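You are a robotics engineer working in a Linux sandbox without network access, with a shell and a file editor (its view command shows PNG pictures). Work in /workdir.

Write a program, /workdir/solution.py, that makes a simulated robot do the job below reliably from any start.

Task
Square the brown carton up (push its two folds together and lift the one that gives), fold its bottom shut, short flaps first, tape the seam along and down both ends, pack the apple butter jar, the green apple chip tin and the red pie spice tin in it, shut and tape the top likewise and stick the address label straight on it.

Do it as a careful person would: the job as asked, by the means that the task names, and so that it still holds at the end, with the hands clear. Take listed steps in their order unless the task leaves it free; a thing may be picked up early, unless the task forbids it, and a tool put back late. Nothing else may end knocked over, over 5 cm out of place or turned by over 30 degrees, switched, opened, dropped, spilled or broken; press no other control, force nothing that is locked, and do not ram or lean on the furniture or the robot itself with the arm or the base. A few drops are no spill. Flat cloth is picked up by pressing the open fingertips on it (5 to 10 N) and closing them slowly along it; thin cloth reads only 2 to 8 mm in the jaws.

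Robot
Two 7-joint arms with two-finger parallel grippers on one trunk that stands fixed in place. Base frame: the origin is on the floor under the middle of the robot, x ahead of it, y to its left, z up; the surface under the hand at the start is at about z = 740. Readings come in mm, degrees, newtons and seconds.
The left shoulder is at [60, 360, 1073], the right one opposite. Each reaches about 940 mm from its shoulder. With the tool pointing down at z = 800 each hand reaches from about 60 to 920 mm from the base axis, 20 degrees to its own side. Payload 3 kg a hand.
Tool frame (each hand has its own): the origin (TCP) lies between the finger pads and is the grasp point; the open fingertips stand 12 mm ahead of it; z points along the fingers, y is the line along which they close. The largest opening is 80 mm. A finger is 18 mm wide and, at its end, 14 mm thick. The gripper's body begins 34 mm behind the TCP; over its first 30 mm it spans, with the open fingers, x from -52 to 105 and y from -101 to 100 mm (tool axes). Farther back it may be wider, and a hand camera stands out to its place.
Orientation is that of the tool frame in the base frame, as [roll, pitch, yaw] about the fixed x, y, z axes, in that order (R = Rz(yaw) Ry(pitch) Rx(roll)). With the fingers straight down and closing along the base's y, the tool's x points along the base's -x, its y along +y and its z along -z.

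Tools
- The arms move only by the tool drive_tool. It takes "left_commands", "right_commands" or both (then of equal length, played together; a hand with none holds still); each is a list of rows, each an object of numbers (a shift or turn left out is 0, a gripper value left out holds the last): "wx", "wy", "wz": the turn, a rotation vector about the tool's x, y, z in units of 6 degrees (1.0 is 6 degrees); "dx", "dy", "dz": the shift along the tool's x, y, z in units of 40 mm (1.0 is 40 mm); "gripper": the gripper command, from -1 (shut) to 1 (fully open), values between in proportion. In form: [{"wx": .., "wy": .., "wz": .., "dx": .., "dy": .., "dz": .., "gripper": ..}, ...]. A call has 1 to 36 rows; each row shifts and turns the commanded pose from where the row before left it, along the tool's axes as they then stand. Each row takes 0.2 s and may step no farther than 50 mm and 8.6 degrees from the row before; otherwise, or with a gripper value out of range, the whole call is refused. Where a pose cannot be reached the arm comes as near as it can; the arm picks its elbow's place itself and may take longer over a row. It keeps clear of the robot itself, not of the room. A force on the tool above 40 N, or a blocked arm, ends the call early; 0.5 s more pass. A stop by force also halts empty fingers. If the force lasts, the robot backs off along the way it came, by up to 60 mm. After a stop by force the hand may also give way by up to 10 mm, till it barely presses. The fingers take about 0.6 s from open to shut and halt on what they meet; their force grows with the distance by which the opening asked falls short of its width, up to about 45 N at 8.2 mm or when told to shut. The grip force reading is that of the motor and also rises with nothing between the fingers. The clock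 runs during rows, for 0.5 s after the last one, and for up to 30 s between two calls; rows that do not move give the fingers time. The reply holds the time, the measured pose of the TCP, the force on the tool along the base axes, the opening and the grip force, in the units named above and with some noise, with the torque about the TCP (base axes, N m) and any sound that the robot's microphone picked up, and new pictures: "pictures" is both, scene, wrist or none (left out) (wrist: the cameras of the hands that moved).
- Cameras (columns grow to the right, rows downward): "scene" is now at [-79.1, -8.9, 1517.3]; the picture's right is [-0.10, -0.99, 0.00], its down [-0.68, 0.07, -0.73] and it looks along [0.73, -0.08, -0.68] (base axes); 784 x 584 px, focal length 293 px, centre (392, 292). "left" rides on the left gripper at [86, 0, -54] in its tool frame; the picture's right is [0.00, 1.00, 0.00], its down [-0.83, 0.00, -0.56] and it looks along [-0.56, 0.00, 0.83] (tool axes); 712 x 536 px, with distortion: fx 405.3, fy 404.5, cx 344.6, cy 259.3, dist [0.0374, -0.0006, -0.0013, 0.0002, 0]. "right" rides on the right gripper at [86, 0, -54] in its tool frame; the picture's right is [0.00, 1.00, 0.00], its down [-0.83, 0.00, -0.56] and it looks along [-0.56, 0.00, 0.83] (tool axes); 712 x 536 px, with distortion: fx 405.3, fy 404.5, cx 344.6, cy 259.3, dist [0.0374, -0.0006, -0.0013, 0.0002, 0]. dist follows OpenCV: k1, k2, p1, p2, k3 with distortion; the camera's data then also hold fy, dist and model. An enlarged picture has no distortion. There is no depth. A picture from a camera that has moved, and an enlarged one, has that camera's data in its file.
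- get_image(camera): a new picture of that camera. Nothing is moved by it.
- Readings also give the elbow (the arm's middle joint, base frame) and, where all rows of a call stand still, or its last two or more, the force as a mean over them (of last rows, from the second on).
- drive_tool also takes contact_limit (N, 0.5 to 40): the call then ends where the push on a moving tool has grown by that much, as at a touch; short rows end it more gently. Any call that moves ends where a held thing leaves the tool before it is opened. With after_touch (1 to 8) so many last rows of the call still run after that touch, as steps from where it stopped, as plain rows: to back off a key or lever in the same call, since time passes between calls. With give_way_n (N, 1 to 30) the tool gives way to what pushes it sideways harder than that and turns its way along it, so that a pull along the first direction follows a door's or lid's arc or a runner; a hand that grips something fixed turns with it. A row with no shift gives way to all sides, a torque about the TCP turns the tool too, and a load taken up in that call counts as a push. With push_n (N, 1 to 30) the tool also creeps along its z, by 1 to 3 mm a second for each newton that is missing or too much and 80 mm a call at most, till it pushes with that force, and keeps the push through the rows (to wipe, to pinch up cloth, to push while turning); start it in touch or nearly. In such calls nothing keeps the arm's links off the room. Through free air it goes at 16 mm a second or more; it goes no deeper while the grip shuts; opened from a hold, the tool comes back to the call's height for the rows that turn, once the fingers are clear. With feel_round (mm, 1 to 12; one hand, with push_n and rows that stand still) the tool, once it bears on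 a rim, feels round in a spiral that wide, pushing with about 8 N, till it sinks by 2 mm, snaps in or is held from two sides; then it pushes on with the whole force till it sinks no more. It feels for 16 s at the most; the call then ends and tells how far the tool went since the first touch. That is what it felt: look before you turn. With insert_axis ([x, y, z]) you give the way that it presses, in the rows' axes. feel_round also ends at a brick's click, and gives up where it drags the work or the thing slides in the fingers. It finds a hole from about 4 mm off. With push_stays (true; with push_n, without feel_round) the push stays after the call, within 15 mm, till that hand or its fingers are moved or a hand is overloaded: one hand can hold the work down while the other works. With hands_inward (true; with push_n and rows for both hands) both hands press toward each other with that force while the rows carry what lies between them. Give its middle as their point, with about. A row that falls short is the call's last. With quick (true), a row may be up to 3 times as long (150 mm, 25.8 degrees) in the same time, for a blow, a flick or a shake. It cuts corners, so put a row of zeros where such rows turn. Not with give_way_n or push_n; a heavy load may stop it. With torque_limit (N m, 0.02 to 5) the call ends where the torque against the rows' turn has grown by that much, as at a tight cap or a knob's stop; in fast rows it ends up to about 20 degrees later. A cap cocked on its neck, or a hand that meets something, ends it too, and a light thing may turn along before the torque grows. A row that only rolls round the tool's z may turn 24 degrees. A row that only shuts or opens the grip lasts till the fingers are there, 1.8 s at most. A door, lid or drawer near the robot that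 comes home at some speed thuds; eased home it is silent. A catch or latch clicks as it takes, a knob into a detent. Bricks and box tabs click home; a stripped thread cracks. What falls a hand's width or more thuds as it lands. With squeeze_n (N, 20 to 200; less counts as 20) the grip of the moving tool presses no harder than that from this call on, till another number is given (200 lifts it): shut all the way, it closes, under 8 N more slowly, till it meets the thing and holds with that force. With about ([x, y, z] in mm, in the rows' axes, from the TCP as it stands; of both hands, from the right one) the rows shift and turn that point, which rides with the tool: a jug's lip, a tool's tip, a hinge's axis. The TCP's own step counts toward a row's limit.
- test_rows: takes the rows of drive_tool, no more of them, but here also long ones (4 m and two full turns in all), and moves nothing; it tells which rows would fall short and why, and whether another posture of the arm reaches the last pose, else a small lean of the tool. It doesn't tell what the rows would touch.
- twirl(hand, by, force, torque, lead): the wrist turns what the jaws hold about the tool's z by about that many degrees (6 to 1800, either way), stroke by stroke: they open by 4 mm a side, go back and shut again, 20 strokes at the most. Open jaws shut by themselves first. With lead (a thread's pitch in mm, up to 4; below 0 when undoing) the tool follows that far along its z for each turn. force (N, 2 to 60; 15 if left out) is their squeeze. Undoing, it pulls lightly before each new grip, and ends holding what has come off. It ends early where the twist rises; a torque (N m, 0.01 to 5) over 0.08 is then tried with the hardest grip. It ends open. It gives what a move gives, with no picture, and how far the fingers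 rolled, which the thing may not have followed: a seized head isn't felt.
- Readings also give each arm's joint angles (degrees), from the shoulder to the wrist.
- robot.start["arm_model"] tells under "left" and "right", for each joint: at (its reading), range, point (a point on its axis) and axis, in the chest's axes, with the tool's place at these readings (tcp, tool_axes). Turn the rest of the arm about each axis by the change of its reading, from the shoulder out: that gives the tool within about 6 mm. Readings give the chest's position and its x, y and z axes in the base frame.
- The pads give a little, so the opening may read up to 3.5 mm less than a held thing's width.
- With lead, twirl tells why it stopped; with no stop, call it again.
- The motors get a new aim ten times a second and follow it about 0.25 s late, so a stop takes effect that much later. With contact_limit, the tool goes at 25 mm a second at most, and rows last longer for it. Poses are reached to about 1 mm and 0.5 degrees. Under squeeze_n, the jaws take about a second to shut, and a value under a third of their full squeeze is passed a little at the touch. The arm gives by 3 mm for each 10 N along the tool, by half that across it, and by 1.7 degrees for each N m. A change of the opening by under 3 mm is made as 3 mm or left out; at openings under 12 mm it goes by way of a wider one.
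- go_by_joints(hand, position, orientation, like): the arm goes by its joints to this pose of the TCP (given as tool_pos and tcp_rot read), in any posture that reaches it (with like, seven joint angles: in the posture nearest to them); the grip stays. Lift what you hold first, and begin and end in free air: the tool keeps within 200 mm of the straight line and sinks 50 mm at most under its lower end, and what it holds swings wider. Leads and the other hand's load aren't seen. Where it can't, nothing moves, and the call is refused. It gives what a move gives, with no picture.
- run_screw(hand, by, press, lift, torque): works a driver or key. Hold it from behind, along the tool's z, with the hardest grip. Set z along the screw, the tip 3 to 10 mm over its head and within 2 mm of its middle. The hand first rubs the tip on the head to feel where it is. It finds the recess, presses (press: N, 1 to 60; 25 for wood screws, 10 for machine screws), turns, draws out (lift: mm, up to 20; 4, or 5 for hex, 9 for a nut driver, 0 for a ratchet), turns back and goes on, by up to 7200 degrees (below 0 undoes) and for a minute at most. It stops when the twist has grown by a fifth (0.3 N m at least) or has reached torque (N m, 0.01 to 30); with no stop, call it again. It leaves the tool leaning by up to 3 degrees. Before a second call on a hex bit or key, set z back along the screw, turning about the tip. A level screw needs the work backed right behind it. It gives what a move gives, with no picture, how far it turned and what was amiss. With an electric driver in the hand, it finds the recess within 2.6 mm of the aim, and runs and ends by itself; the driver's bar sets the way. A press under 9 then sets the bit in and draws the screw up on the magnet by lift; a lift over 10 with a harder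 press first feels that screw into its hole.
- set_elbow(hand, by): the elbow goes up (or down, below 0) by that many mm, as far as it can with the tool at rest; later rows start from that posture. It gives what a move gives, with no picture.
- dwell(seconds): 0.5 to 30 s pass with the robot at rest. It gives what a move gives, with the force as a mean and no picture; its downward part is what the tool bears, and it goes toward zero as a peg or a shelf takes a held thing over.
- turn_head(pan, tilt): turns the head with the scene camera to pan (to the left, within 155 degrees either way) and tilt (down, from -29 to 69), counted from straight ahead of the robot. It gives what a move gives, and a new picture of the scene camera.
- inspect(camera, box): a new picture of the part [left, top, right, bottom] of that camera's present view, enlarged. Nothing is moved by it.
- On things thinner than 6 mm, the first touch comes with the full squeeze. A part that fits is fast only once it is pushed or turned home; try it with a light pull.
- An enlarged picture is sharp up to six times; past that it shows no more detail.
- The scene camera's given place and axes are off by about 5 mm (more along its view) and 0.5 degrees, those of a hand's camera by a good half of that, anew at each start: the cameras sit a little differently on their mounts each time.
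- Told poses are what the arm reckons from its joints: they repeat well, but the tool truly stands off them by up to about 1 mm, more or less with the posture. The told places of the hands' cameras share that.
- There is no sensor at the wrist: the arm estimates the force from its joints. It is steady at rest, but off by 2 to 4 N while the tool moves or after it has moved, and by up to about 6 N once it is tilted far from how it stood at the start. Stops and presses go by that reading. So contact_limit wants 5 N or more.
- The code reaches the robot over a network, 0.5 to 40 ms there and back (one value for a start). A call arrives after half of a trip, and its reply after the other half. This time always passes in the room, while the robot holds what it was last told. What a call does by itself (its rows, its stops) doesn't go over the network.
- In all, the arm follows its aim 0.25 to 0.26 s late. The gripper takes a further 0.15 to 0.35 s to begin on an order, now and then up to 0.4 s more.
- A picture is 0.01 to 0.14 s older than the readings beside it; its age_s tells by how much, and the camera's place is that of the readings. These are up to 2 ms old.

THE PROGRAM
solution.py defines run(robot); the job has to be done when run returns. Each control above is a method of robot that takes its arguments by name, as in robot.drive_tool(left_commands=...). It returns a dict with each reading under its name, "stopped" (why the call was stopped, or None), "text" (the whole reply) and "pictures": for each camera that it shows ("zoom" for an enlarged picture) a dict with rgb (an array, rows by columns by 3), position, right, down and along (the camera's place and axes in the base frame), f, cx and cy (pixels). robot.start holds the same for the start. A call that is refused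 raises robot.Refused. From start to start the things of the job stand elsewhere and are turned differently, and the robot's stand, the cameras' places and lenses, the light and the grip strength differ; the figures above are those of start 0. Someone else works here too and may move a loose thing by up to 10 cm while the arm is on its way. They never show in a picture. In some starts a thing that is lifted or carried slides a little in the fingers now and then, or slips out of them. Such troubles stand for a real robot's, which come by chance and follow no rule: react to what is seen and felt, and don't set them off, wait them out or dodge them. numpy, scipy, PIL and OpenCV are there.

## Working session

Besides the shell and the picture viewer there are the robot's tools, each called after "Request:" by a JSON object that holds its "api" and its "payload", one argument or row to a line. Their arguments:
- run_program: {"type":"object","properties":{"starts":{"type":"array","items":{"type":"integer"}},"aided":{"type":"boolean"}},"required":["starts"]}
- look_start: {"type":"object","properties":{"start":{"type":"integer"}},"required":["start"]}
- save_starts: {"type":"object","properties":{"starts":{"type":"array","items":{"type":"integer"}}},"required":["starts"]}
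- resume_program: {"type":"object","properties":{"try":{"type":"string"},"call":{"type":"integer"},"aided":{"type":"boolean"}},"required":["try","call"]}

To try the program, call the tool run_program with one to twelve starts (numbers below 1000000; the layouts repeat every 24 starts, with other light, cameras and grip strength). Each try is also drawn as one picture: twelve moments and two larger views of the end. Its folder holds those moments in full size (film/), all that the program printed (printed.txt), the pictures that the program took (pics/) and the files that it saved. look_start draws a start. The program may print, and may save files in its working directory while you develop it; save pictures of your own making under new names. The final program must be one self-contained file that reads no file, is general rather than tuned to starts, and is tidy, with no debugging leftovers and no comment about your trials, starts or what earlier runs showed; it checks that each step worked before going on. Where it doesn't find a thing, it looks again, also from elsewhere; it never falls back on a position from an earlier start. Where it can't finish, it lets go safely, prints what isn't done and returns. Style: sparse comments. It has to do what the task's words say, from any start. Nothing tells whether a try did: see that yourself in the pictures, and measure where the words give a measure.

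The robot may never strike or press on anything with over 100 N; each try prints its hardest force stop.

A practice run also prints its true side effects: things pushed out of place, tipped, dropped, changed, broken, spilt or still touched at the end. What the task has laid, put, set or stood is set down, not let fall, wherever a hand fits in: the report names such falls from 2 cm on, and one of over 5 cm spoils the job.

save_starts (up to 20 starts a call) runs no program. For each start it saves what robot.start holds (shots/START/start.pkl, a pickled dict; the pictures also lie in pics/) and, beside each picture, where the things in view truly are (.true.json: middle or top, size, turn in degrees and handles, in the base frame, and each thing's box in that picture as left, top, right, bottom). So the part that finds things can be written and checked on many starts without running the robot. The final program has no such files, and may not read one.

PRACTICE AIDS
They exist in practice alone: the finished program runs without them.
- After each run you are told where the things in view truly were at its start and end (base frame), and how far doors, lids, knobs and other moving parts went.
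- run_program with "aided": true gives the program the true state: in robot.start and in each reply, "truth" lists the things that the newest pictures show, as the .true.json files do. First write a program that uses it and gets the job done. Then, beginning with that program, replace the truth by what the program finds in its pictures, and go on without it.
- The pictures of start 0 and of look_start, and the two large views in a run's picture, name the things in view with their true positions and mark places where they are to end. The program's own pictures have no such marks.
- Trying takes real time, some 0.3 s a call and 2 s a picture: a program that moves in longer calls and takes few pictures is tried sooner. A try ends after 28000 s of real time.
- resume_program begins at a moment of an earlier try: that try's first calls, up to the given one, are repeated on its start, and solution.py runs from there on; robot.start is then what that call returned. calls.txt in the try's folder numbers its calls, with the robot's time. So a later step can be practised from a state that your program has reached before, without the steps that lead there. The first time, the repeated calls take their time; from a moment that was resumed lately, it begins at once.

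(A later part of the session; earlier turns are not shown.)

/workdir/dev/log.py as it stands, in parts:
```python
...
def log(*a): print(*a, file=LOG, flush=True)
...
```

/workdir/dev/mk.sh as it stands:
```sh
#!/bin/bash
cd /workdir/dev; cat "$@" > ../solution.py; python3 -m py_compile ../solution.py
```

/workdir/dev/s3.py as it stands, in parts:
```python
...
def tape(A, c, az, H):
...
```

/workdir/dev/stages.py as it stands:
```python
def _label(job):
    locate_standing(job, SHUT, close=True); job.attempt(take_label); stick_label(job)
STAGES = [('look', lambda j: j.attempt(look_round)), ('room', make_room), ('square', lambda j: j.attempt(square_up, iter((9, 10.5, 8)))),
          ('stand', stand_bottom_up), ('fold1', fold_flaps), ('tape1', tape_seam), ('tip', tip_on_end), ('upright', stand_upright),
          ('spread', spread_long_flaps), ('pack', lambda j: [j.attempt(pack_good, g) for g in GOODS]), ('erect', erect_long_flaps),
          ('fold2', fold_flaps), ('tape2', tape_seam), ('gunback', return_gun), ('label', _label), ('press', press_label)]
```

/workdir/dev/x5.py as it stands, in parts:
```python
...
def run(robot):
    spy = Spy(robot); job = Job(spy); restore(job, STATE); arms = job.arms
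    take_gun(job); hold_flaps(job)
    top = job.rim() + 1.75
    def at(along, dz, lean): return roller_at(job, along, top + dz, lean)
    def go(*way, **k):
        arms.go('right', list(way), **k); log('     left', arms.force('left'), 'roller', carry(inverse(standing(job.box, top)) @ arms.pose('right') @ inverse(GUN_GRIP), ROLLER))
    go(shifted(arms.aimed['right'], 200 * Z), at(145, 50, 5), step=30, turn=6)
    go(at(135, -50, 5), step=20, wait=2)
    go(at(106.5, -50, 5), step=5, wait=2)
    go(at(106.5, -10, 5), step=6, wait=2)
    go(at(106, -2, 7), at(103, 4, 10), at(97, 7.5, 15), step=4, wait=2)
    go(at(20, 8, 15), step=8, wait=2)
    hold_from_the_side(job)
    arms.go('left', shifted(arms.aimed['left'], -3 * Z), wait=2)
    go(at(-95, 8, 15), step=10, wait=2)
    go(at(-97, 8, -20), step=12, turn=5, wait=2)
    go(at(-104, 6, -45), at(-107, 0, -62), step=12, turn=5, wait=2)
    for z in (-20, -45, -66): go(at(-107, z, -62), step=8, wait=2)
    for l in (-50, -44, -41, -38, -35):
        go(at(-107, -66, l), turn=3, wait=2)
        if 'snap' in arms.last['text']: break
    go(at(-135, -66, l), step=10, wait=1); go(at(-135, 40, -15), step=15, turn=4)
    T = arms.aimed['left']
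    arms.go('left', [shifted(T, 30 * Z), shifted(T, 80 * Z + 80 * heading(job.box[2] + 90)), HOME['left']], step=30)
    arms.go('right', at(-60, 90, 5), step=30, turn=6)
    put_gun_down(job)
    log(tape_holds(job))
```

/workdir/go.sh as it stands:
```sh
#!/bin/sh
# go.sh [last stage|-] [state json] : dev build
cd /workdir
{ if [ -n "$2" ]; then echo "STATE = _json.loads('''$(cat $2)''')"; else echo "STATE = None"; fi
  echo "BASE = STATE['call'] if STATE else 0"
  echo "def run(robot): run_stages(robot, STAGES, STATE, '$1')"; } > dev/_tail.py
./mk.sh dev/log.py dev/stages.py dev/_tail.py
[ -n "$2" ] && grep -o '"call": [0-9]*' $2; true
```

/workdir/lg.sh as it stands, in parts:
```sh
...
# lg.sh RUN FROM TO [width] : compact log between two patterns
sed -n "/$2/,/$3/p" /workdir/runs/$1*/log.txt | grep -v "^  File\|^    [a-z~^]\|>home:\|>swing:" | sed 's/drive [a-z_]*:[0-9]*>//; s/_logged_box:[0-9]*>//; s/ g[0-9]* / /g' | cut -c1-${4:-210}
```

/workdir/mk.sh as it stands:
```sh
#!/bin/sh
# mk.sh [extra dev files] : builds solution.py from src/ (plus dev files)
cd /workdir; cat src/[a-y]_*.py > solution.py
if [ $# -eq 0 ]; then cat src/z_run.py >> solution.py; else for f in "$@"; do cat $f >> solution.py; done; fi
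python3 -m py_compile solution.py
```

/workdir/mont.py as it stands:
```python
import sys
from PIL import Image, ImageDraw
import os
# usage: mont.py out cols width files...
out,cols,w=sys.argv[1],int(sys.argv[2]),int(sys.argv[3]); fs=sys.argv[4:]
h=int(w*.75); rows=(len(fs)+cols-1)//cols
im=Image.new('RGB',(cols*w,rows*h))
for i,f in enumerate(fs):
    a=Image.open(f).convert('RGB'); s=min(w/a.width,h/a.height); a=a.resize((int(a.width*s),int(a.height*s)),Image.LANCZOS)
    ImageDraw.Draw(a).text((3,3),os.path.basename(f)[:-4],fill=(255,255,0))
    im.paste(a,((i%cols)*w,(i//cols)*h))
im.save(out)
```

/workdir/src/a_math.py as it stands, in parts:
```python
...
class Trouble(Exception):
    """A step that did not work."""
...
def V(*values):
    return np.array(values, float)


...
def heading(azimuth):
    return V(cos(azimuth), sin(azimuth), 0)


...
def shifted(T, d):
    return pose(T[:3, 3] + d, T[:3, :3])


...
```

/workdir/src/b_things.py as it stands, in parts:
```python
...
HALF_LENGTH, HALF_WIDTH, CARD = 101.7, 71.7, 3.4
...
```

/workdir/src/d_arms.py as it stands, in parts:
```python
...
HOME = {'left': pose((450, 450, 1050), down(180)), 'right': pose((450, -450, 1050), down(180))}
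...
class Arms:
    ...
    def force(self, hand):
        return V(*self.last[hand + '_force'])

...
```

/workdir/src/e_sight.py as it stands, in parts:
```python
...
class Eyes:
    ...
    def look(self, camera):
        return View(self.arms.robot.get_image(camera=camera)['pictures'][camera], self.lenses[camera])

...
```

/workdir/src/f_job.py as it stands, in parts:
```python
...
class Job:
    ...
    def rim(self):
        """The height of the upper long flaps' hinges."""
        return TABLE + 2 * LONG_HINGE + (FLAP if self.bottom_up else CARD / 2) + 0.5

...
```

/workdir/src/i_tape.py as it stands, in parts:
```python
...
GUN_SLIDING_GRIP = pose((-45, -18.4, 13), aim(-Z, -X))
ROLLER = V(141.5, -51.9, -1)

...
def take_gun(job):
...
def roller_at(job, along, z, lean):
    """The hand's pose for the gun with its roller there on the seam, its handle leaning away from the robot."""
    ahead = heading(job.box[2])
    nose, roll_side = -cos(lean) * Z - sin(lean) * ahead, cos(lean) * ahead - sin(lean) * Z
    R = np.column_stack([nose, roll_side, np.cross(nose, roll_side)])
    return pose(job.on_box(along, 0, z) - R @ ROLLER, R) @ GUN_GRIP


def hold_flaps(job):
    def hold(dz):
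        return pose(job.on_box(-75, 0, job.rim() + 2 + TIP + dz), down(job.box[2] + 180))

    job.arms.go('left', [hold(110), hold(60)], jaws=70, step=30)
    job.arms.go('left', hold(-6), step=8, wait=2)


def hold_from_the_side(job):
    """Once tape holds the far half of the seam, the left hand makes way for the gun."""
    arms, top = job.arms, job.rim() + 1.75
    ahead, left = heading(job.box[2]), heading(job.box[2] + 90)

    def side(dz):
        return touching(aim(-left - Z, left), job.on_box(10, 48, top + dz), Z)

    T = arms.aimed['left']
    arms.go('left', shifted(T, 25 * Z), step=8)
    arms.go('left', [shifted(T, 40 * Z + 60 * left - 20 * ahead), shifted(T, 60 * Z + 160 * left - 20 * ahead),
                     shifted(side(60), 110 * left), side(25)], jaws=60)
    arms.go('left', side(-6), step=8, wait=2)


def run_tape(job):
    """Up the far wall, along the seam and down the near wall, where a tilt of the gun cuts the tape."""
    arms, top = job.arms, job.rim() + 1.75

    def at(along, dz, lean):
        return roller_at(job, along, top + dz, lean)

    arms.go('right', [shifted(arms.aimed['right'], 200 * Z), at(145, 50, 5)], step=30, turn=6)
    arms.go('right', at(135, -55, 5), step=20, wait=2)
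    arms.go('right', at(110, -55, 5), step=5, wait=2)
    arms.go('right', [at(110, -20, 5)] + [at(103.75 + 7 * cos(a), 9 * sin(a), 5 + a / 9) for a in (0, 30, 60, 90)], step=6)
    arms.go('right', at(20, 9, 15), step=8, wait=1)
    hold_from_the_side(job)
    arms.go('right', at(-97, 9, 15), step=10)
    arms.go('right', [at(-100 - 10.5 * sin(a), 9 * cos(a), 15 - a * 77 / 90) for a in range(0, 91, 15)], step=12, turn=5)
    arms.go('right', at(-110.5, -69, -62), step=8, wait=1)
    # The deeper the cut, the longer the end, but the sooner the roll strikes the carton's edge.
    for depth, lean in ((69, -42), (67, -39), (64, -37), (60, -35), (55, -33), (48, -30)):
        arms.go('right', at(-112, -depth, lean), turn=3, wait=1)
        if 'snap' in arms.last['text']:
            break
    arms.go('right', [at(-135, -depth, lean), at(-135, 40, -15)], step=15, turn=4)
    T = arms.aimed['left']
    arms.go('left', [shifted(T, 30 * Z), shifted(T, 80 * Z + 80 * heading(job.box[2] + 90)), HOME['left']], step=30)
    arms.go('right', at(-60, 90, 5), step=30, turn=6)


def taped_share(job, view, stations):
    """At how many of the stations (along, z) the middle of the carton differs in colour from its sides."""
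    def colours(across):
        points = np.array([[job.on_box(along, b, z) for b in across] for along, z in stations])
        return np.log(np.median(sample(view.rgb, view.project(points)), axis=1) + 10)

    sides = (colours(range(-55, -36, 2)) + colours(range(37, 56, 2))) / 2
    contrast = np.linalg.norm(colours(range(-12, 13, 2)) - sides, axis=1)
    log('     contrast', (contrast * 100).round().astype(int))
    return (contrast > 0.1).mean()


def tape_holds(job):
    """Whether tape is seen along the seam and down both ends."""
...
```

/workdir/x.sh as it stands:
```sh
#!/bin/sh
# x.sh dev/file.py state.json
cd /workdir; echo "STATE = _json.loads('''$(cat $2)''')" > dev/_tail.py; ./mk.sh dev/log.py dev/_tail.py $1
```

```bash
cd /workdir; grep -v "^  File" runs/051_start0/log.txt | sed 's/drive [a-z_]*:[0-9]*>//; s/ g[0-9]* q[-0-9,]*//' | cut -c1-130 | sed -n '9,$p'; ls runs/051_start0/pics/*.png; python3 mont.py v/a.png 2 600 $(ls runs/051_start0/pics/*.png | tail -2)
```

```text
185 [380.3] drive hold_flaps:1267 |l p535.5,1.6,984.9 F0.5,0.4,0.4 o70.1 
186 [383.1] drive hold_flaps:1268 |l p536.1,0.1,926.4 F-1.1,-1.6,13.8 o69.1 
187 [389.0] drive  |r p803.4,3.4,1143.3 F-2.7,-1.3,-3.4 o22.1 
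     left [-0.3 -1.7 12.4] roller [146.6  -0.1  50.7]
188 [391.2] drive  |r p792.5,4.9,1043.2 F-2.4,-1.8,-4.2 o22.1 
     left [-0.8 -1.  12.7] roller [134.6   0.4 -49.2]
189 [393.3] drive  |r p766.4,2.7,1044.6 F4.6,-0.7,-4.4 o22.1 heard: rip
     left [-2.6 -0.7 13.4] roller [115.1  -0.4 -49.5]
190 [395.7] drive  |r p766.1,2.2,1083.4 F3.4,-0.7,-4.9 o22.1 heard: rip
     left [-3.3 -0.4 13.3] roller [114.   -1.4 -10.5]
191 [398.2] drive  |r p787.0,2.5,1092.0 F4.6,-0.5,-1.1 o22.1 heard: rip
     left [-2.3 -0.8 13. ] roller [104.4  -0.7   8.4]
192 [401.2] drive  |r p707.5,1.7,1089.8 F-2.1,-2.4,-3.6 o22.1 heard: snap, rip
     left [-5.2 -0.6 13.2] roller [19.   0.7  8.9]
193 [402.5] drive hold_from_the_side:1280 |l p536.1,2.5,944.4 F-0.7,-0.5,-0.4 o70.1 
194 [407.3] drive hold_from_the_side:1281 |l p619.2,55.9,952.7 F-1.3,-0.7,0.8 o60.0 
195 [409.1] drive hold_from_the_side:1283 |l p620.5,54.6,928.1 F-1.2,-1.1,12.9 o60.0 
196 [410.2] drive  |l p621.0,54.8,928.0 F-1.0,-0.8,18.0 o60.0 
197 [413.6] drive  |r p592.0,-2.2,1089.6 F-1.9,-0.2,-1.8 o22.1 heard: rip, rip
     left [-1.  -0.9 17.8] roller [-97.1   0.3   9. ]
198 [417.3] drive  |r p480.6,-5.9,1105.3 F-1.2,-1.3,-3.5 o22.1 
     left [-1.4 -1.  17.9] roller [-97.9   0.3   8.7]
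199 [421.0] drive  |r p355.9,-10.6,1030.7 F-3.8,-0.7,0.6 o21.8 
     left [-1.3 -0.8 18.2] roller [-106.6   -0.7    3.6]
200 [422.6] drive  |r p356.7,-10.4,1009.8 F-2.5,-0.4,-3.7 o22.1 
     left [-1.6 -0.6 18. ] roller [-107.5   -1.   -19.5]
201 [424.3] drive  |r p356.0,-9.9,985.1 F-2.6,-0.8,-3.2 o22.1 
     left [-1.7 -0.8 17.8] roller [-108.    -0.3  -43.9]
202 [425.9] drive  |r p356.2,-9.4,963.8 F-2.0,-1.8,-3.9 o22.1 
     left [-1.7 -0.9 18. ] roller [-107.8   -0.1  -65.2]
203 [427.6] drive  |r p383.1,-9.5,992.1 F-3.3,-1.9,-4.9 o22.1 
     left [-1.5 -0.8 18.1] roller [-107.3   -0.3  -64.1]
204 [429.0] drive  |r p399.0,-8.2,1002.8 F-2.9,-2.2,-4.7 o22.1 
     left [-1.4 -0.7 18.3] roller [-107.8    0.5  -65.6]
205 [430.1] drive  |r p406.9,-7.7,1008.7 F-4.0,-2.2,-4.7 o22.1 
     left [-1.6 -0.8 18. ] roller [-107.8    0.7  -64.7]
206 [431.3] drive  |r p415.7,-8.3,1012.7 F-2.9,-2.0,-3.8 o22.1 
     left [-1.8 -0.7 18. ] roller [-107.6    0.   -65.4]
207 [432.4] drive  |r p422.6,-7.8,1017.6 F-7.6,-2.0,-1.8 o22.1 
     left [-1.8 -0.8 17.7] roller [-110.7    0.9  -65.4]
208 [433.8] drive  |r p396.2,-8.1,1017.2 F-2.4,-1.2,-4.0 o22.1 
     left [-1.7 -0.9 18.2] roller [-135.5    0.9  -65. ]
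209 [436.5] drive  |r p458.1,-7.0,1139.4 F-2.1,-0.1,-4.3 o22.1 
     left [-1.8 -0.8 17.9] roller [-135.1   -0.3   41. ]
210 [440.6] drive  |l p449.2,450.4,1049.4 F-1.1,-0.4,-0.7 o60.0 
211 [442.9] drive  |r p596.6,-3.0,1183.6 F-1.9,-2.0,-5.0 o22.1 heard: snap
212 [450.1] drive put_gun_down:1242 |r p690.8,-539.9,797.0 F-1.7,0.4,-3.1 o22.1 
213 [452.0] drive put_gun_down:1243 |r p690.8,-540.0,773.1 F-0.2,0.7,-3.3 o22.1 
214 [453.2] drive put_gun_down:1244 |r p691.2,-539.9,772.7 F-0.4,0.8,-0.2 o49.9 
215 [454.5] drive put_gun_down:1245 |r p690.9,-540.4,871.3 F-1.0,0.7,-0.7 o49.9 
216 [457.5] home:638 |r p450.3,-451.6,1049.6 F-1.2,-0.7,0.0 o49.9 
217 [457.5] inspe _logged_box:1576>locate_box:779  [619.0, -66.0, 861.0] 3.0 90
      box standing [615.5   5.6   2.6] [90.5 85.4 90.  85.8 90.3]
     contrast [20 19 19 19 19 19 20 18 17 19 19  2  3  3  3  4  3  3 20]
     contrast [13 14 15 18 17 21 22 22 21 19 22 27 22 22 22 26 21 18 17 14]
218 [460.2] drive tape_holds:1331 |l p652.4,127.3,1033.5 F-1.5,0.7,-0.1 o79.9 
219 [463.3] look_over:689 |l p711.4,8.4,969.3 F-0.8,0.7,-0.4 o79.9 
220 [463.3] get_i tape_holds:1332>look_over:690 back B=90.3 back T=1.8 front B=90.3 left B=90.0 left wall=89.9 right B=90.0 right 
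     contrast [ 96 101 102 100 100  97  98  97  96  95  92  92  92  90  92  90  87  82  19   7]
221 [466.1] drive tape_holds:1334 |l p652.4,128.5,1032.8 F-0.7,-0.1,-1.7 o79.9 
(np.float64(0.631578947368421), np.float64(1.0), np.float64(0.95))
runs/051_start0/pics/215_scene.png
runs/051_start0/pics/216_zoom.png
runs/051_start0/pics/218_right.png
runs/051_start0/pics/259_zoom.png
runs/051_start0/pics/262_left.png
```

View /workdir/v/a.png

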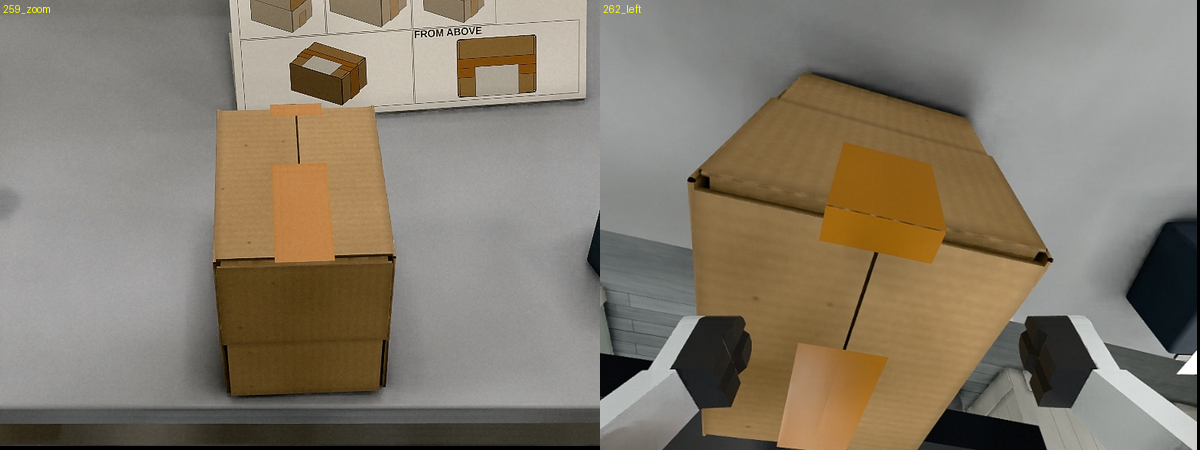

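```bash
cd /workdir; python3 - <<'EOF'
s=open('dev/x5.py').read()
s=s.replace("arms.go('right', list(way), **k); log(","arms.go('right', list(way), **k); job.eyes.look('right'); log(")
s=s.replace("take_gun(job); hold_flaps(job)","take_gun(job); job.eyes.look('right'); hold_flaps(job)")
s=s[:s.index("    for z in (-20")]+"    go(at(-107, -20, -62), step=8, wait=2)\n"
open('dev/x6.py','w').write(s)
EOF
./x.sh dev/x6.py runs/044_start0/state_fold1.json
```

```text
(no output)
```

Request:
{"api": "resume_program", "payload": {
  "try": "044_start0",
  "call": 176,
  "aided": false
}}

```text
start 0: the program ran to its end; ended at 423 s after 35 calls; force stops 0; side effects: parcel gun is still touched; picture: runs/052_start0/film.png
truly, at the start (base frame, mm): brown carton middle [646.0, -33.0, 742.0], turned -85.0 degrees; apple butter jar middle [726.0, 272.0, 773.0], turned 1.0 degrees; brown carton inside top [601.0, -38.0, 813.0], turned -85.0 degrees; green apple chip tin middle [732.0, 158.0, 775.0], turned -71.0 degrees; red pie spice tin middle [810.0, 46.0, 767.0], turned 113.0 degrees; address label middle [626.0, -371.0, 815.0], turned -71.0 degrees; brown carton back bottom flap middle [573.0, -181.0, 751.0], turned to 0.0 degrees (shut 90.0, open 0.0); label feeder middle [650.0, -362.0, 777.0], turned -71.0 degrees; brown carton back wall middle [659.0, -173.0, 751.0], turned to 178.0 degrees (shut 90.0, open 0.0); brown carton left bottom flap middle [561.0, -11.0, 748.0], turned to 0.0 degrees (shut 90.0, open 0.0); brown carton left wall middle [643.0, -3.0, 748.0], turned to 2.0 degrees (shut 90.0, open 0.0); brown carton front bottom flap middle [560.0, -42.0, 742.0], turned to 0.0 degrees (shut 90.0, open 0.0); brown carton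 back top flap middle [745.0, -164.0, 751.0], turned to 0.0 degrees (shut 90.0, open 0.0); brown carton left top flap middle [725.0, 5.0, 748.0], turned to 0.0 degrees (shut 90.0, open 0.0); brown carton front top flap middle [731.0, -25.0, 742.0], turned to 0.0 degrees (shut 90.0, open 0.0)
truly, at the end (base frame, mm): brown carton middle [340.0, -199.0, 45.0], turned -164.0 degrees; apple butter jar middle [758.0, 374.0, 773.0], turned 1.0 degrees; green apple chip tin middle [557.0, 375.0, 775.0], turned -85.0 degrees; red pie spice tin middle [662.0, 370.0, 767.0], turned 82.0 degrees; address label middle [626.0, -371.0, 815.0], turned -71.0 degrees; red tape gun middle [398.0, -6.0, 1005.0], turned 1.0 degrees; label feeder middle [650.0, -362.0, 777.0], turned -71.0 degrees; leaflet middle [1029.0, -117.0, 873.0], turned -84.0 degrees
truly, parts that move: brown carton back bottom flap turns from 90 (shut) to 0 (open) degrees: 0 at the start, 0 to 90.3 on the way, 89.7 at the end; brown carton back wall turns from 90 (shut) to 0 (open) degrees: 178 at the start, 89.1 to 178 on the way, 89.1 at the end; brown carton left bottom flap turns from 90 (shut) to 0 (open) degrees: 0 at the start, 0 to 90 on the way, 89.6 at the end; brown carton left wall turns from 90 (shut) to 0 (open) degrees: 2 at the start, 2 to 90 on the way, 90 at the end; brown carton front bottom flap turns from 90 (shut) to 0 (open) degrees: 0 at the start, 0 to 90.3 on the way, 89.7 at the end; brown carton back top flap turns from 90 (shut) to 0 (open) degrees: 0 at the start, 0 to 0 on the way, 0 at the end; brown carton left top flap turns from 90 (shut) to 0 (open) degrees: 0 at the start, 0 to 0 on the way, 0 at the end; brown carton front top flap turns from 90 (shut) to 0 (open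) degrees: 0 at the start, 0 to 1.2 on the way, 0.8 at the end
```

```bash
cd /workdir; grep -v "^  File" runs/052_start0/log.txt | grep -v get_i | sed 's/drive [a-z_]*:[0-9]*>//; s/ q[-0-9,]*//' | cut -c1-130 | sed -n '5,$p'; python3 mont.py v/a.png 4 400 $(ls runs/052_start0/pics/*right.png | tail -11)
```

```text
183 [373.7] grip_gun:1205 |r p690.3,-539.1,772.8 F-1.3,-0.3,1.5 o22.1 g45 
184 [376.2] drive take_gun:1237 |r p690.1,-539.7,891.9 F-2.0,1.0,-4.2 o22.1 g45 
186 [380.4] drive hold_flaps:1267 |l p535.8,1.5,985.3 F-0.2,0.2,0.6 o70.1 g0 
187 [383.2] drive hold_flaps:1268 |l p536.6,0.4,926.3 F-1.4,-0.4,14.3 o69.1 g0 
188 [389.1] drive  |r p802.4,3.7,1143.6 F-3.1,-1.1,-4.0 o22.1 g46 
     left [-0.4 -1.6 12.2] roller [145.4  -0.1  51. ]
190 [391.3] drive  |r p792.1,4.2,1043.6 F-2.4,-2.1,-3.7 o22.1 g45 
     left [-1.  -0.7 12.9] roller [135.    0.4 -49. ]
192 [393.6] drive  |r p766.1,2.2,1044.3 F3.3,-0.8,-4.9 o22.1 g45 heard: rip
     left [-2.2 -0.4 13. ] roller [115.2  -0.3 -49.9]
194 [396.0] drive  |r p765.7,2.3,1082.6 F3.3,-0.8,-5.3 o22.1 g45 heard: rip
     left [-3.3 -0.2 13.4] roller [114.3  -0.8 -11.5]
196 [398.6] drive  |r p787.2,2.8,1092.4 F3.9,-0.9,-0.8 o22.1 g45 heard: rip
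     left [-1.7 -0.7 12.5] roller [104.6  -0.8   8.8]
198 [401.6] drive  |r p713.8,-1.2,1103.6 F14.8,-0.9,15.8 o29.3 g45 
     left [-6.8 -1.  13. ] roller [44.2  1.3 15. ]
200 [403.0] drive hold_from_the_side:1280 |l p536.1,2.0,944.2 F-0.6,0.6,-0.4 o70.1 g0 heard: snap
201 [408.0] drive hold_from_the_side:1281 |l p619.3,54.4,952.7 F-0.4,-1.7,0.8 o60.0 g0 heard: thud
202 [409.8] drive hold_from_the_side:1283 |l p619.3,55.3,921.3 F-0.9,-1.0,1.9 o60.0 g0 
203 [410.9] drive  |l p619.4,55.4,918.4 F-0.7,-0.9,1.7 o60.0 g0 
204 [414.3] drive  |r p592.5,-2.7,1089.3 F-2.0,0.3,-4.5 o22.1 g44 
     left [-0.5 -1.   1.6] roller [-96.1  -0.9   8.4]
206 [417.3] drive  |r p479.6,-7.2,1104.1 F-2.0,-0.8,-4.3 o22.1 g44 
     left [ 0.  -1.1  1.2] roller [-99.3  -1.9   7.4]
208 [421.1] drive  |r p356.4,-10.7,1029.2 F-0.9,-0.5,-3.9 o22.1 g45 
     left [-0.8 -0.9  1.1] roller [-108.5   -1.2   -0.9]
210 [422.7] drive  |r p356.3,-10.0,1009.5 F-2.7,-0.7,-3.4 o22.1 g45 
     left [-0.9 -0.9  1.1] roller [-108.6   -0.5  -20.6]
```

View /workdir/v/a.png

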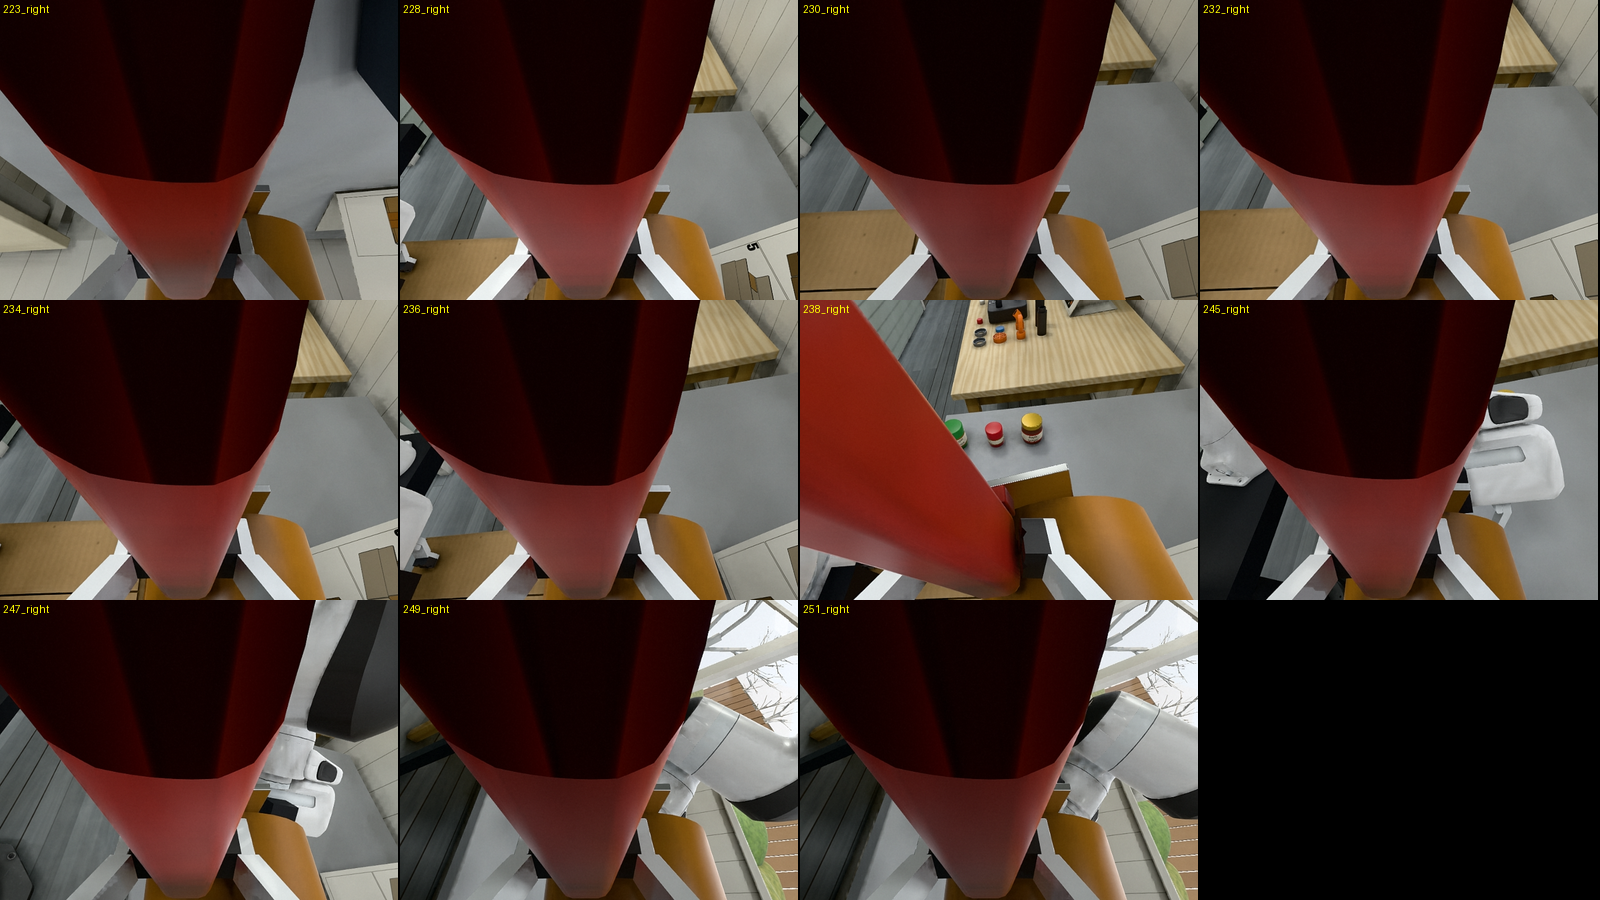

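```bash
cd /workdir
python3 - <<'EOF'
s=open('src/i_tape.py').read()
a=s.index('def run_tape(job):'); b=s.index('def taped_share')
s=s[:a]+'''def run_tape(job):
    """Up the far wall, along the seam and down the near wall, where a tilt of the gun cuts the tape.

    The roller is felt onto each face and lifted round the corners, on which it would jam.
    """
    arms, top, ahead = job.arms, job.rim() + 1.75, heading(job.box[2])
    wall = HALF_LENGTH + CARD / 2 + ROLLER_RADIUS

    def at(along, dz, lean):
        return roller_at(job, along, top + dz, lean)

    def bear(way, normal, push, give):
        """How far into the face the roller has to be aimed to push so hard; give is in mm for a newton."""
        idle, depth = arms.force('right') @ normal, push * give * 0.7
        for _ in range(4):
            arms.go('right', way(depth), step=4, wait=2)
            missing = push - (arms.force('right') @ normal - idle)
            log('     bear', round(depth, 1), round(missing, 1))
            if abs(missing) < 1.5:
                break
            depth += missing * give
        return depth

    def roll(*way):
        if arms.go('right', way, step=5, wait=1, contact_limit=11):
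            raise Trouble('the tape gun caught on the carton')

    arms.go('right', [shifted(arms.aimed['right'], 200 * Z), at(145, 50, 5)], step=30, turn=6)
    arms.go('right', at(wall + 16, -48, 5), step=20, wait=2)
    far = wall - bear(lambda d: at(wall - d, -48, 5), ahead, 6.5, 1.1)
    roll(at(far, -4, 5), at(far + 2, 20, 5))
    arms.go('right', at(94, 20, 15), step=6, turn=4, wait=2)
    high = ROLLER_RADIUS - bear(lambda d: at(94, ROLLER_RADIUS - d, 15), Z, 8, 0.5)
    roll(at(20, high, 15))
    hold_from_the_side(job)
    roll(at(-98, high, 15))
    arms.go('right', [at(-108, high + 6, 5), at(-wall - 4, high, -30), at(-wall - 7, -9, -62)], step=12, turn=5, wait=2)
    near = bear(lambda d: at(d - wall, -9, -62), -ahead, 5.5, 0.75) - wall
    roll(at(near, -66, -62))
    # The gun's side plate would strike the carton's edge before the blade cuts, so it comes up a little.
    for depth, lean in ((60, -42), (57, -38), (54, -35), (48, -31)):
        arms.go('right', at(near - 3, -depth, lean), turn=3, wait=1)
        if 'snap' in arms.last['text']:
            break
    arms.go('right', [at(-135, -depth, lean), at(-135, 40, -15)], step=15, turn=4)
    T = arms.aimed['left']
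    arms.go('left', [shifted(T, 30 * Z), shifted(T, 80 * Z + 80 * heading(job.box[2] + 90)), HOME['left']], step=30)
    arms.go('right', at(-60, 90, 5), step=30, turn=6)


'''+s[b:]
s=s.replace("ROLLER = V(141.5, -51.9, -1)","ROLLER, ROLLER_RADIUS = V(141.5, -51.9, -1), 12")
s=s.replace("arms.go('left', side(-6), step=8, wait=2)","arms.go('left', side(-10), step=8, wait=2)")
open('src/i_tape.py','w').write(s)
EOF
./go.sh tape1 runs/044_start0/state_fold1.json
```

```text
"call": 176
```

Request:
{"api": "resume_program", "payload": {
  "try": "044_start0",
  "call": 176,
  "aided": false
}}

```text
start 0: the program ran to its end; ended at 464 s after 40 calls; force stops 0; side effects: none; picture: runs/053_start0/film.png
truly, at the start (base frame, mm): brown carton middle [646.0, -33.0, 742.0], turned -85.0 degrees; apple butter jar middle [726.0, 272.0, 773.0], turned 1.0 degrees; brown carton inside top [601.0, -38.0, 813.0], turned -85.0 degrees; green apple chip tin middle [732.0, 158.0, 775.0], turned -71.0 degrees; red pie spice tin middle [810.0, 46.0, 767.0], turned 113.0 degrees; address label middle [626.0, -371.0, 815.0], turned -71.0 degrees; brown carton back bottom flap middle [573.0, -181.0, 751.0], turned to 0.0 degrees (shut 90.0, open 0.0); label feeder middle [650.0, -362.0, 777.0], turned -71.0 degrees; brown carton back wall middle [659.0, -173.0, 751.0], turned to 178.0 degrees (shut 90.0, open 0.0); brown carton left bottom flap middle [561.0, -11.0, 748.0], turned to 0.0 degrees (shut 90.0, open 0.0); brown carton left wall middle [643.0, -3.0, 748.0], turned to 2.0 degrees (shut 90.0, open 0.0); brown carton front bottom flap middle [560.0, -42.0, 742.0], turned to 0.0 degrees (shut 90.0, open 0.0); brown carton back top flap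 middle [745.0, -164.0, 751.0], turned to 0.0 degrees (shut 90.0, open 0.0); brown carton left top flap middle [725.0, 5.0, 748.0], turned to 0.0 degrees (shut 90.0, open 0.0); brown carton front top flap middle [731.0, -25.0, 742.0], turned to 0.0 degrees (shut 90.0, open 0.0)
truly, at the end (base frame, mm): brown carton middle [610.0, -68.0, 861.0], turned 2.0 degrees; apple butter jar middle [758.0, 374.0, 773.0], turned 1.0 degrees; brown carton inside top [608.0, 4.0, 906.0], turned 2.0 degrees; green apple chip tin middle [557.0, 375.0, 775.0], turned -85.0 degrees; red pie spice tin middle [662.0, 370.0, 767.0], turned 82.0 degrees; address label middle [626.0, -371.0, 815.0], turned -71.0 degrees; brown carton back bottom flap middle [607.0, 40.0, 912.0], turned to 90.2 degrees (shut 90.0, open 0.0); brown carton right bottom flap middle [674.0, 6.0, 908.0], turned to 89.9 degrees (shut 90.0, open 0.0); brown carton back wall middle [606.0, 76.0, 861.0], turned to 90.1 degrees (shut 90.0, open 0.0); brown carton front bottom flap middle [609.0, -32.0, 912.0], turned to 90.1 degrees (shut 90.0, open 0.0); brown carton left bottom flap middle [542.0, 2.0, 908.0], turned to 89.9 degrees (shut 90.0, open 0.0); brown carton right wall middle [710.0, 7.0, 861.0], turned to 89.9 degrees (shut 90.0, open 0.0); brown carton left wall middle [506.0, 1.0, 861.0], turned to 89.9 degrees (shut 90.0, open 0.0); brown carton back top flap middle [606.0, 75.0, 775.0], turned to 1.1 degrees (shut 90.0, open 0.0); brown carton right top flap middle [710.0, 7.0, 779.0], turned to -0.0 degrees (shut 90.0, open 0.0); brown carton left top flap middle [506.0, 1.0, 779.0], turned to 0.0 degrees (shut 90.0, open 0.0)
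truly, parts that move: brown carton back bottom flap turns from 90 (shut) to 0 (open) degrees: 0 at the start, 0 to 90.2 on the way, 90.2 at the end; brown carton back wall turns from 90 (shut) to 0 (open) degrees: 178 at the start, 90.1 to 178 on the way, 90.1 at the end; brown carton left bottom flap turns from 90 (shut) to 0 (open) degrees: 0 at the start, 0 to 89.9 on the way, 89.9 at the end; brown carton left wall turns from 90 (shut) to 0 (open) degrees: 2 at the start, 2 to 89.9 on the way, 89.9 at the end; brown carton front bottom flap turns from 90 (shut) to 0 (open) degrees: 0 at the start, 0 to 90.2 on the way, 90.1 at the end; brown carton back top flap turns from 90 (shut) to 0 (open) degrees: 0 at the start, 0 to 1.1 on the way, 1.1 at the end; brown carton left top flap turns from 90 (shut) to 0 (open) degrees: 0 at the start, 0 to 0 on the way, 0 at the end; brown carton front top flap turns from 90 (shut) to 0 (open) degrees: 0 at the start, 0 to 0.9 on the way, 0.9 at the end
done to tape1, call 216
```

```bash
cd /workdir; grep -v "^  File" runs/053_start0/log.txt | sed 's/drive [a-z_]*:[0-9]*>//; s/ g[0-9]* q[-0-9,]*//' | cut -c1-130 | sed -n '9,$p'; python3 mont.py v/a.png 2 600 $(ls runs/053_start0/pics/*.png | tail -2)
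```

```text
185 [381.0] hold_flaps:1267 |l p536.0,1.2,984.7 F-0.5,1.4,-0.1 o70.1 
186 [383.8] hold_flaps:1268 |l p536.5,0.5,926.5 F-1.6,-0.6,14.1 o69.1 
187 [389.9] run_tape:1313 |r p802.9,3.9,1143.3 F-2.7,-1.1,-4.8 o22.1 
188 [391.8] run_tape:1314 |r p788.6,4.2,1045.2 F-1.9,-1.1,-6.0 o22.1 
189 [394.0] bear:1301 |r p769.6,3.1,1045.9 F3.4,-0.3,-5.3 o22.1 heard: rip
     bear 5.0 1.2
190 [397.6] roll:1310 |r p769.9,3.5,1113.0 F-1.4,-0.6,-5.5 o22.1 heard: rip
191 [399.1] run_tape:1317 |r p781.3,4.3,1101.7 F-1.8,-0.5,-4.9 o22.1 
192 [400.6] bear:1301 |r p781.7,3.9,1092.9 F-1.9,-0.7,0.4 o22.1 heard: rip
     bear 2.8 2.7
193 [401.8] bear:1301 |r p781.4,3.8,1092.6 F-1.6,-0.9,2.9 o22.1 
     bear 4.1 0.2
194 [405.6] roll:1310 |r p707.3,2.1,1092.3 F-0.7,-1.0,1.8 o22.1 heard: rip, rip
195 [406.9] hold_from_the_side:1280 |l p535.3,2.2,944.4 F-1.6,0.3,-1.3 o70.1 heard: rip
196 [411.7] hold_from_the_side:1281 |l p618.6,54.9,952.1 F-1.2,-1.1,-0.1 o60.0 
197 [413.6] hold_from_the_side:1283 |l p619.2,54.3,927.8 F-4.1,-1.4,21.0 o60.0 
198 [419.2] roll:1310 |r p589.9,-0.6,1090.5 F-3.6,-1.8,-1.2 o22.1 heard: rip, rip, rip
199 [425.1] run_tape:1322 |r p342.2,-8.3,1021.6 F-2.3,-0.9,-4.1 o22.1 
200 [426.7] bear:1301 |r p351.1,-8.1,1021.0 F-6.5,-1.2,-3.8 o22.1 heard: rip
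     bear 2.9 1.3
201 [429.8] roll:1310 |r p350.8,-6.5,964.3 F-5.6,-2.0,-3.8 o22.1 heard: rip
202 [432.1] run_tape:1327 |r p396.5,-6.1,1013.0 F-1.5,-1.3,-4.3 o22.1 
203 [433.3] run_tape:1327 |r p407.5,-5.5,1022.5 F-2.5,-1.0,-5.2 o22.1 heard: snap
204 [436.3] run_tape:1330 |r p458.9,-4.9,1139.8 F-2.2,0.2,-4.2 o22.1 
205 [440.4] run_tape:1332 |l p449.6,449.4,1050.3 F-1.7,0.2,0.1 o60.0 
206 [442.0] run_tape:1333 |r p598.4,-0.2,1183.4 F-2.5,-1.1,-4.4 o22.1 
207 [448.3] put_gun_down:1242 |r p691.1,-536.3,796.8 F-0.4,0.9,-2.9 o22.1 
208 [450.3] put_gun_down:1243 |r p690.6,-537.2,772.4 F-1.5,0.3,-2.4 o22.1 
209 [451.4] put_gun_down:1244 |r p691.0,-537.0,772.8 F-0.2,0.4,1.0 o49.9 
210 [452.8] put_gun_down:1245 |r p691.0,-538.1,871.7 F-1.0,-0.1,-0.2 o49.9 
211 [455.7] home:638 |r p450.0,-448.1,1049.1 F-1.6,-0.4,-0.8 o49.9 
212 [455.7] inspe _logged_box:1599>locate_box:779 
      box standing [607.7   3.6   1.7] [90.3 85.4 90.  85.7 90.2]
     contrast [19 18 20 19 19 19 19 19 19 19 19 19 22 20 18 18 19 18 17]
     contrast [120 122 113 119 109 116 115 117 117 119  66  20  17  16  15  16  14  11   9   9]
213 [458.5] tape_holds:1354 |l p646.6,124.2,1033.8 F-1.0,0.7,0.1 o79.9 
214 [461.6] look_over:689 |l p703.0,4.7,969.7 F-0.9,0.0,-0.3 o79.9 
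215 [461.6] get_i tape_holds:1355>look_over:690 
     contrast [ 94 101  99  98  98  97  97  94  93  93  91  93  92  88  90  88  86  73  10   6]
216 [464.5] tape_holds:1357 |l p646.5,125.5,1033.7 F0.4,0.7,-0.4 o79.9 
(np.float64(1.0), np.float64(0.9), np.float64(0.95))
== tape1 done, call 216, t=464 box [607.7   3.6   1.7]
done to tape1, call 216
```

View /workdir/v/a.png

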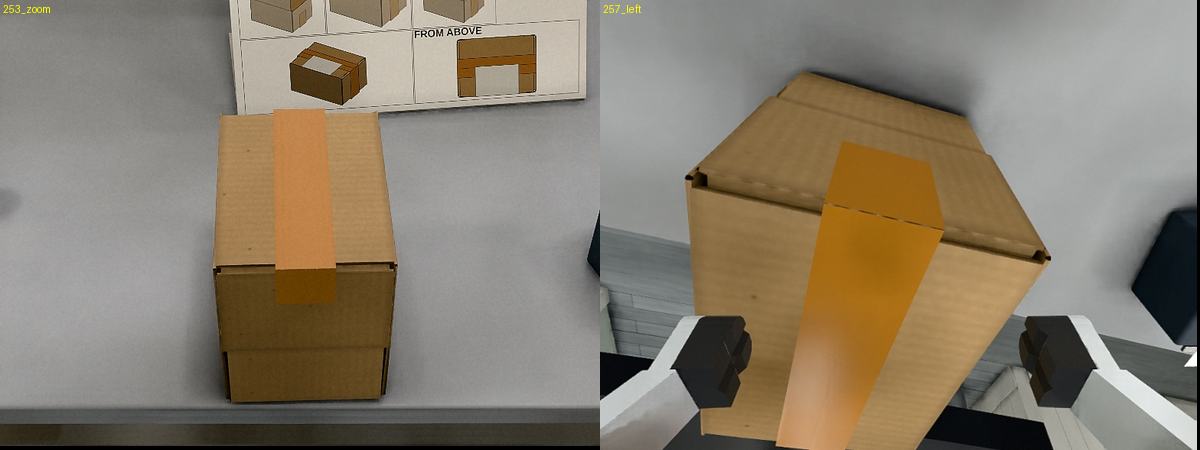

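```bash
cd /workdir; sed -i 's/roll(at(near, -66, -62))/roll(at(near, -76, -62))/; s/-ahead, 5.5, 0.75) - wall/-ahead, 6.5, 0.75) - wall/' src/i_tape.py; ./go.sh tape1 runs/044_start0/state_fold1.json
```

```text
"call": 176
```

Request:
{"api": "resume_program", "payload": {
  "try": "044_start0",
  "call": 176,
  "aided": false
}}

```text
start 0: the program ran to its end; ended at 464 s after 40 calls; force stops 0; side effects: none; picture: runs/054_start0/film.png
truly, at the start (base frame, mm): brown carton middle [646.0, -33.0, 742.0], turned -85.0 degrees; apple butter jar middle [726.0, 272.0, 773.0], turned 1.0 degrees; brown carton inside top [601.0, -38.0, 813.0], turned -85.0 degrees; green apple chip tin middle [732.0, 158.0, 775.0], turned -71.0 degrees; red pie spice tin middle [810.0, 46.0, 767.0], turned 113.0 degrees; address label middle [626.0, -371.0, 815.0], turned -71.0 degrees; brown carton back bottom flap middle [573.0, -181.0, 751.0], turned to 0.0 degrees (shut 90.0, open 0.0); label feeder middle [650.0, -362.0, 777.0], turned -71.0 degrees; brown carton back wall middle [659.0, -173.0, 751.0], turned to 178.0 degrees (shut 90.0, open 0.0); brown carton left bottom flap middle [561.0, -11.0, 748.0], turned to 0.0 degrees (shut 90.0, open 0.0); brown carton left wall middle [643.0, -3.0, 748.0], turned to 2.0 degrees (shut 90.0, open 0.0); brown carton front bottom flap middle [560.0, -42.0, 742.0], turned to 0.0 degrees (shut 90.0, open 0.0); brown carton back top flap middle [745.0, -164.0, 751.0], turned to 0.0 degrees (shut 90.0, open 0.0); brown carton left top flap middle [725.0, 5.0, 748.0], turned to 0.0 degrees (shut 90.0, open 0.0); brown carton front top flap middle [731.0, -25.0, 742.0], turned to 0.0 degrees (shut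 90.0, open 0.0)
truly, at the end (base frame, mm): brown carton middle [611.0, -68.0, 861.0], turned 2.0 degrees; apple butter jar middle [758.0, 374.0, 773.0], turned 1.0 degrees; brown carton inside top [608.0, 4.0, 906.0], turned 2.0 degrees; green apple chip tin middle [557.0, 375.0, 775.0], turned -85.0 degrees; red pie spice tin middle [662.0, 370.0, 767.0], turned 82.0 degrees; address label middle [626.0, -371.0, 815.0], turned -71.0 degrees; brown carton back bottom flap middle [607.0, 40.0, 912.0], turned to 90.3 degrees (shut 90.0, open 0.0); brown carton right bottom flap middle [675.0, 6.0, 908.0], turned to 90.0 degrees (shut 90.0, open 0.0); brown carton back wall middle [606.0, 75.0, 861.0], turned to 90.1 degrees (shut 90.0, open 0.0); brown carton front bottom flap middle [610.0, -33.0, 912.0], turned to 90.2 degrees (shut 90.0, open 0.0); brown carton left bottom flap middle [542.0, 1.0, 908.0], turned to 90.0 degrees (shut 90.0, open 0.0); brown carton right wall middle [710.0, 7.0, 861.0], turned to 89.9 degrees (shut 90.0, open 0.0); brown carton left wall middle [507.0, 0.0, 861.0], turned to 89.9 degrees (shut 90.0, open 0.0); brown carton back top flap middle [606.0, 75.0, 775.0], turned to 0.9 degrees (shut 90.0, open 0.0); brown carton right top flap middle [710.0, 7.0, 779.0], turned to -0.0 degrees (shut 90.0, open 0.0); brown carton left top flap middle [507.0, 0.0, 779.0], turned to 0.0 degrees (shut 90.0, open 0.0)
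truly, parts that move: brown carton back bottom flap turns from 90 (shut) to 0 (open) degrees: 0 at the start, 0 to 90.3 on the way, 90.3 at the end; brown carton back wall turns from 90 (shut) to 0 (open) degrees: 178 at the start, 90.1 to 178 on the way, 90.1 at the end; brown carton left bottom flap turns from 90 (shut) to 0 (open) degrees: 0 at the start, 0 to 90 on the way, 90 at the end; brown carton left wall turns from 90 (shut) to 0 (open) degrees: 2 at the start, 2 to 89.9 on the way, 89.9 at the end; brown carton front bottom flap turns from 90 (shut) to 0 (open) degrees: 0 at the start, 0 to 90.3 on the way, 90.2 at the end; brown carton back top flap turns from 90 (shut) to 0 (open) degrees: 0 at the start, 0 to 0.9 on the way, 0.9 at the end; brown carton left top flap turns from 90 (shut) to 0 (open) degrees: 0 at the start, 0 to 0 on the way, 0 at the end; brown carton front top flap turns from 90 (shut) to 0 (open) degrees: 0 at the start, 0 to 1.1 on the way, 1.1 at the end
done to tape1, call 216
```

```bash
cd /workdir; grep -v "^  File" runs/054_start0/log.txt | sed 's/drive [a-z_]*:[0-9]*>//; s/ g[0-9]* q[-0-9,]*//' | cut -c1-130 | sed -n '11,$p' | grep -v "put_gun\|home\|tape_holds"
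```

```text
187 [389.3] run_tape:1313 |r p802.6,4.6,1143.9 F-3.1,-0.8,-4.1 o22.1 
188 [391.2] run_tape:1314 |r p788.9,4.7,1045.1 F-2.6,-2.1,-3.7 o22.1 
189 [393.4] bear:1301 |r p769.3,3.5,1046.0 F2.4,-0.9,-4.8 o22.1 heard: rip
     bear 5.0 1.5
190 [396.9] roll:1310 |r p769.8,4.5,1113.5 F-1.5,-0.4,-5.1 o22.1 heard: rip
191 [398.5] run_tape:1317 |r p781.6,4.1,1102.0 F-2.6,-0.9,-5.4 o22.1 
192 [400.1] bear:1301 |r p781.9,4.4,1093.2 F-2.9,-1.1,0.1 o22.1 heard: rip
     bear 2.8 2.5
193 [401.2] bear:1301 |r p781.6,4.3,1092.8 F-2.6,-1.2,2.4 o22.1 
     bear 4.0 0.2
194 [405.0] roll:1310 |r p706.8,2.1,1092.6 F-1.3,-1.5,2.1 o22.1 heard: rip, rip
195 [406.3] hold_from_the_side:1280 |l p535.8,2.0,944.3 F-2.2,0.6,-1.4 o70.1 
196 [411.1] hold_from_the_side:1281 |l p619.4,54.7,952.8 F-0.7,-1.8,0.4 o60.0 heard: rip
197 [413.0] hold_from_the_side:1283 |l p620.9,54.8,927.9 F-1.1,-1.0,19.9 o60.0 
198 [418.6] roll:1310 |r p590.0,-0.3,1090.7 F-4.2,-1.5,-0.7 o22.1 heard: rip, rip, rip
199 [424.5] run_tape:1322 |r p342.4,-8.5,1022.1 F-2.0,-0.8,-3.6 o22.1 
200 [426.1] bear:1301 |r p351.3,-7.4,1021.0 F-6.4,-1.6,-4.0 o22.1 heard: rip
     bear 3.4 2.1
201 [427.2] bear:1301 |r p351.9,-7.3,1020.8 F-8.8,-1.6,-3.6 o22.1 
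     bear 5.0 -0.3
202 [430.8] roll:1310 |r p351.8,-6.0,955.0 F-6.9,-1.8,-3.1 o22.1 heard: rip
203 [432.9] run_tape:1327 |r p399.0,-5.4,1014.3 F-2.4,-0.7,-5.5 o22.1 heard: snap
204 [436.1] run_tape:1330 |r p459.2,-4.3,1140.0 F-2.7,0.1,-3.9 o22.1 
205 [440.2] run_tape:1332 |l p449.0,449.3,1050.0 F-1.8,0.1,0.1 o60.0 
206 [441.8] run_tape:1333 |r p598.6,0.3,1183.8 F-2.8,-1.0,-4.6 o22.1 
212 [455.7] inspe _logged_box:1599>locate_box:779 
      box standing [608.    3.5   1.9] [90.5 85.5 90.  85.7 90.2]
     contrast [19 18 19 19 18 19 20 18 19 19 19 19 22 20 18 19 19 18 17]
     contrast [116 122 110 119 110 118 112 119 112 118 114 118 118 122 118 124 114  43  13  12]
214 [461.6] look_over:689 |l p703.8,5.1,969.0 F-1.0,0.3,0.3 o79.9 
     contrast [ 95  99 100  98  98  98  97  95  94  94  92  92  94  91  91  90  88  80  18   5]
(np.float64(1.0), np.float64(1.0), np.float64(0.95))
== tape1 done, call 216, t=464 box [608.    3.5   1.9]
done to tape1, call 216
```

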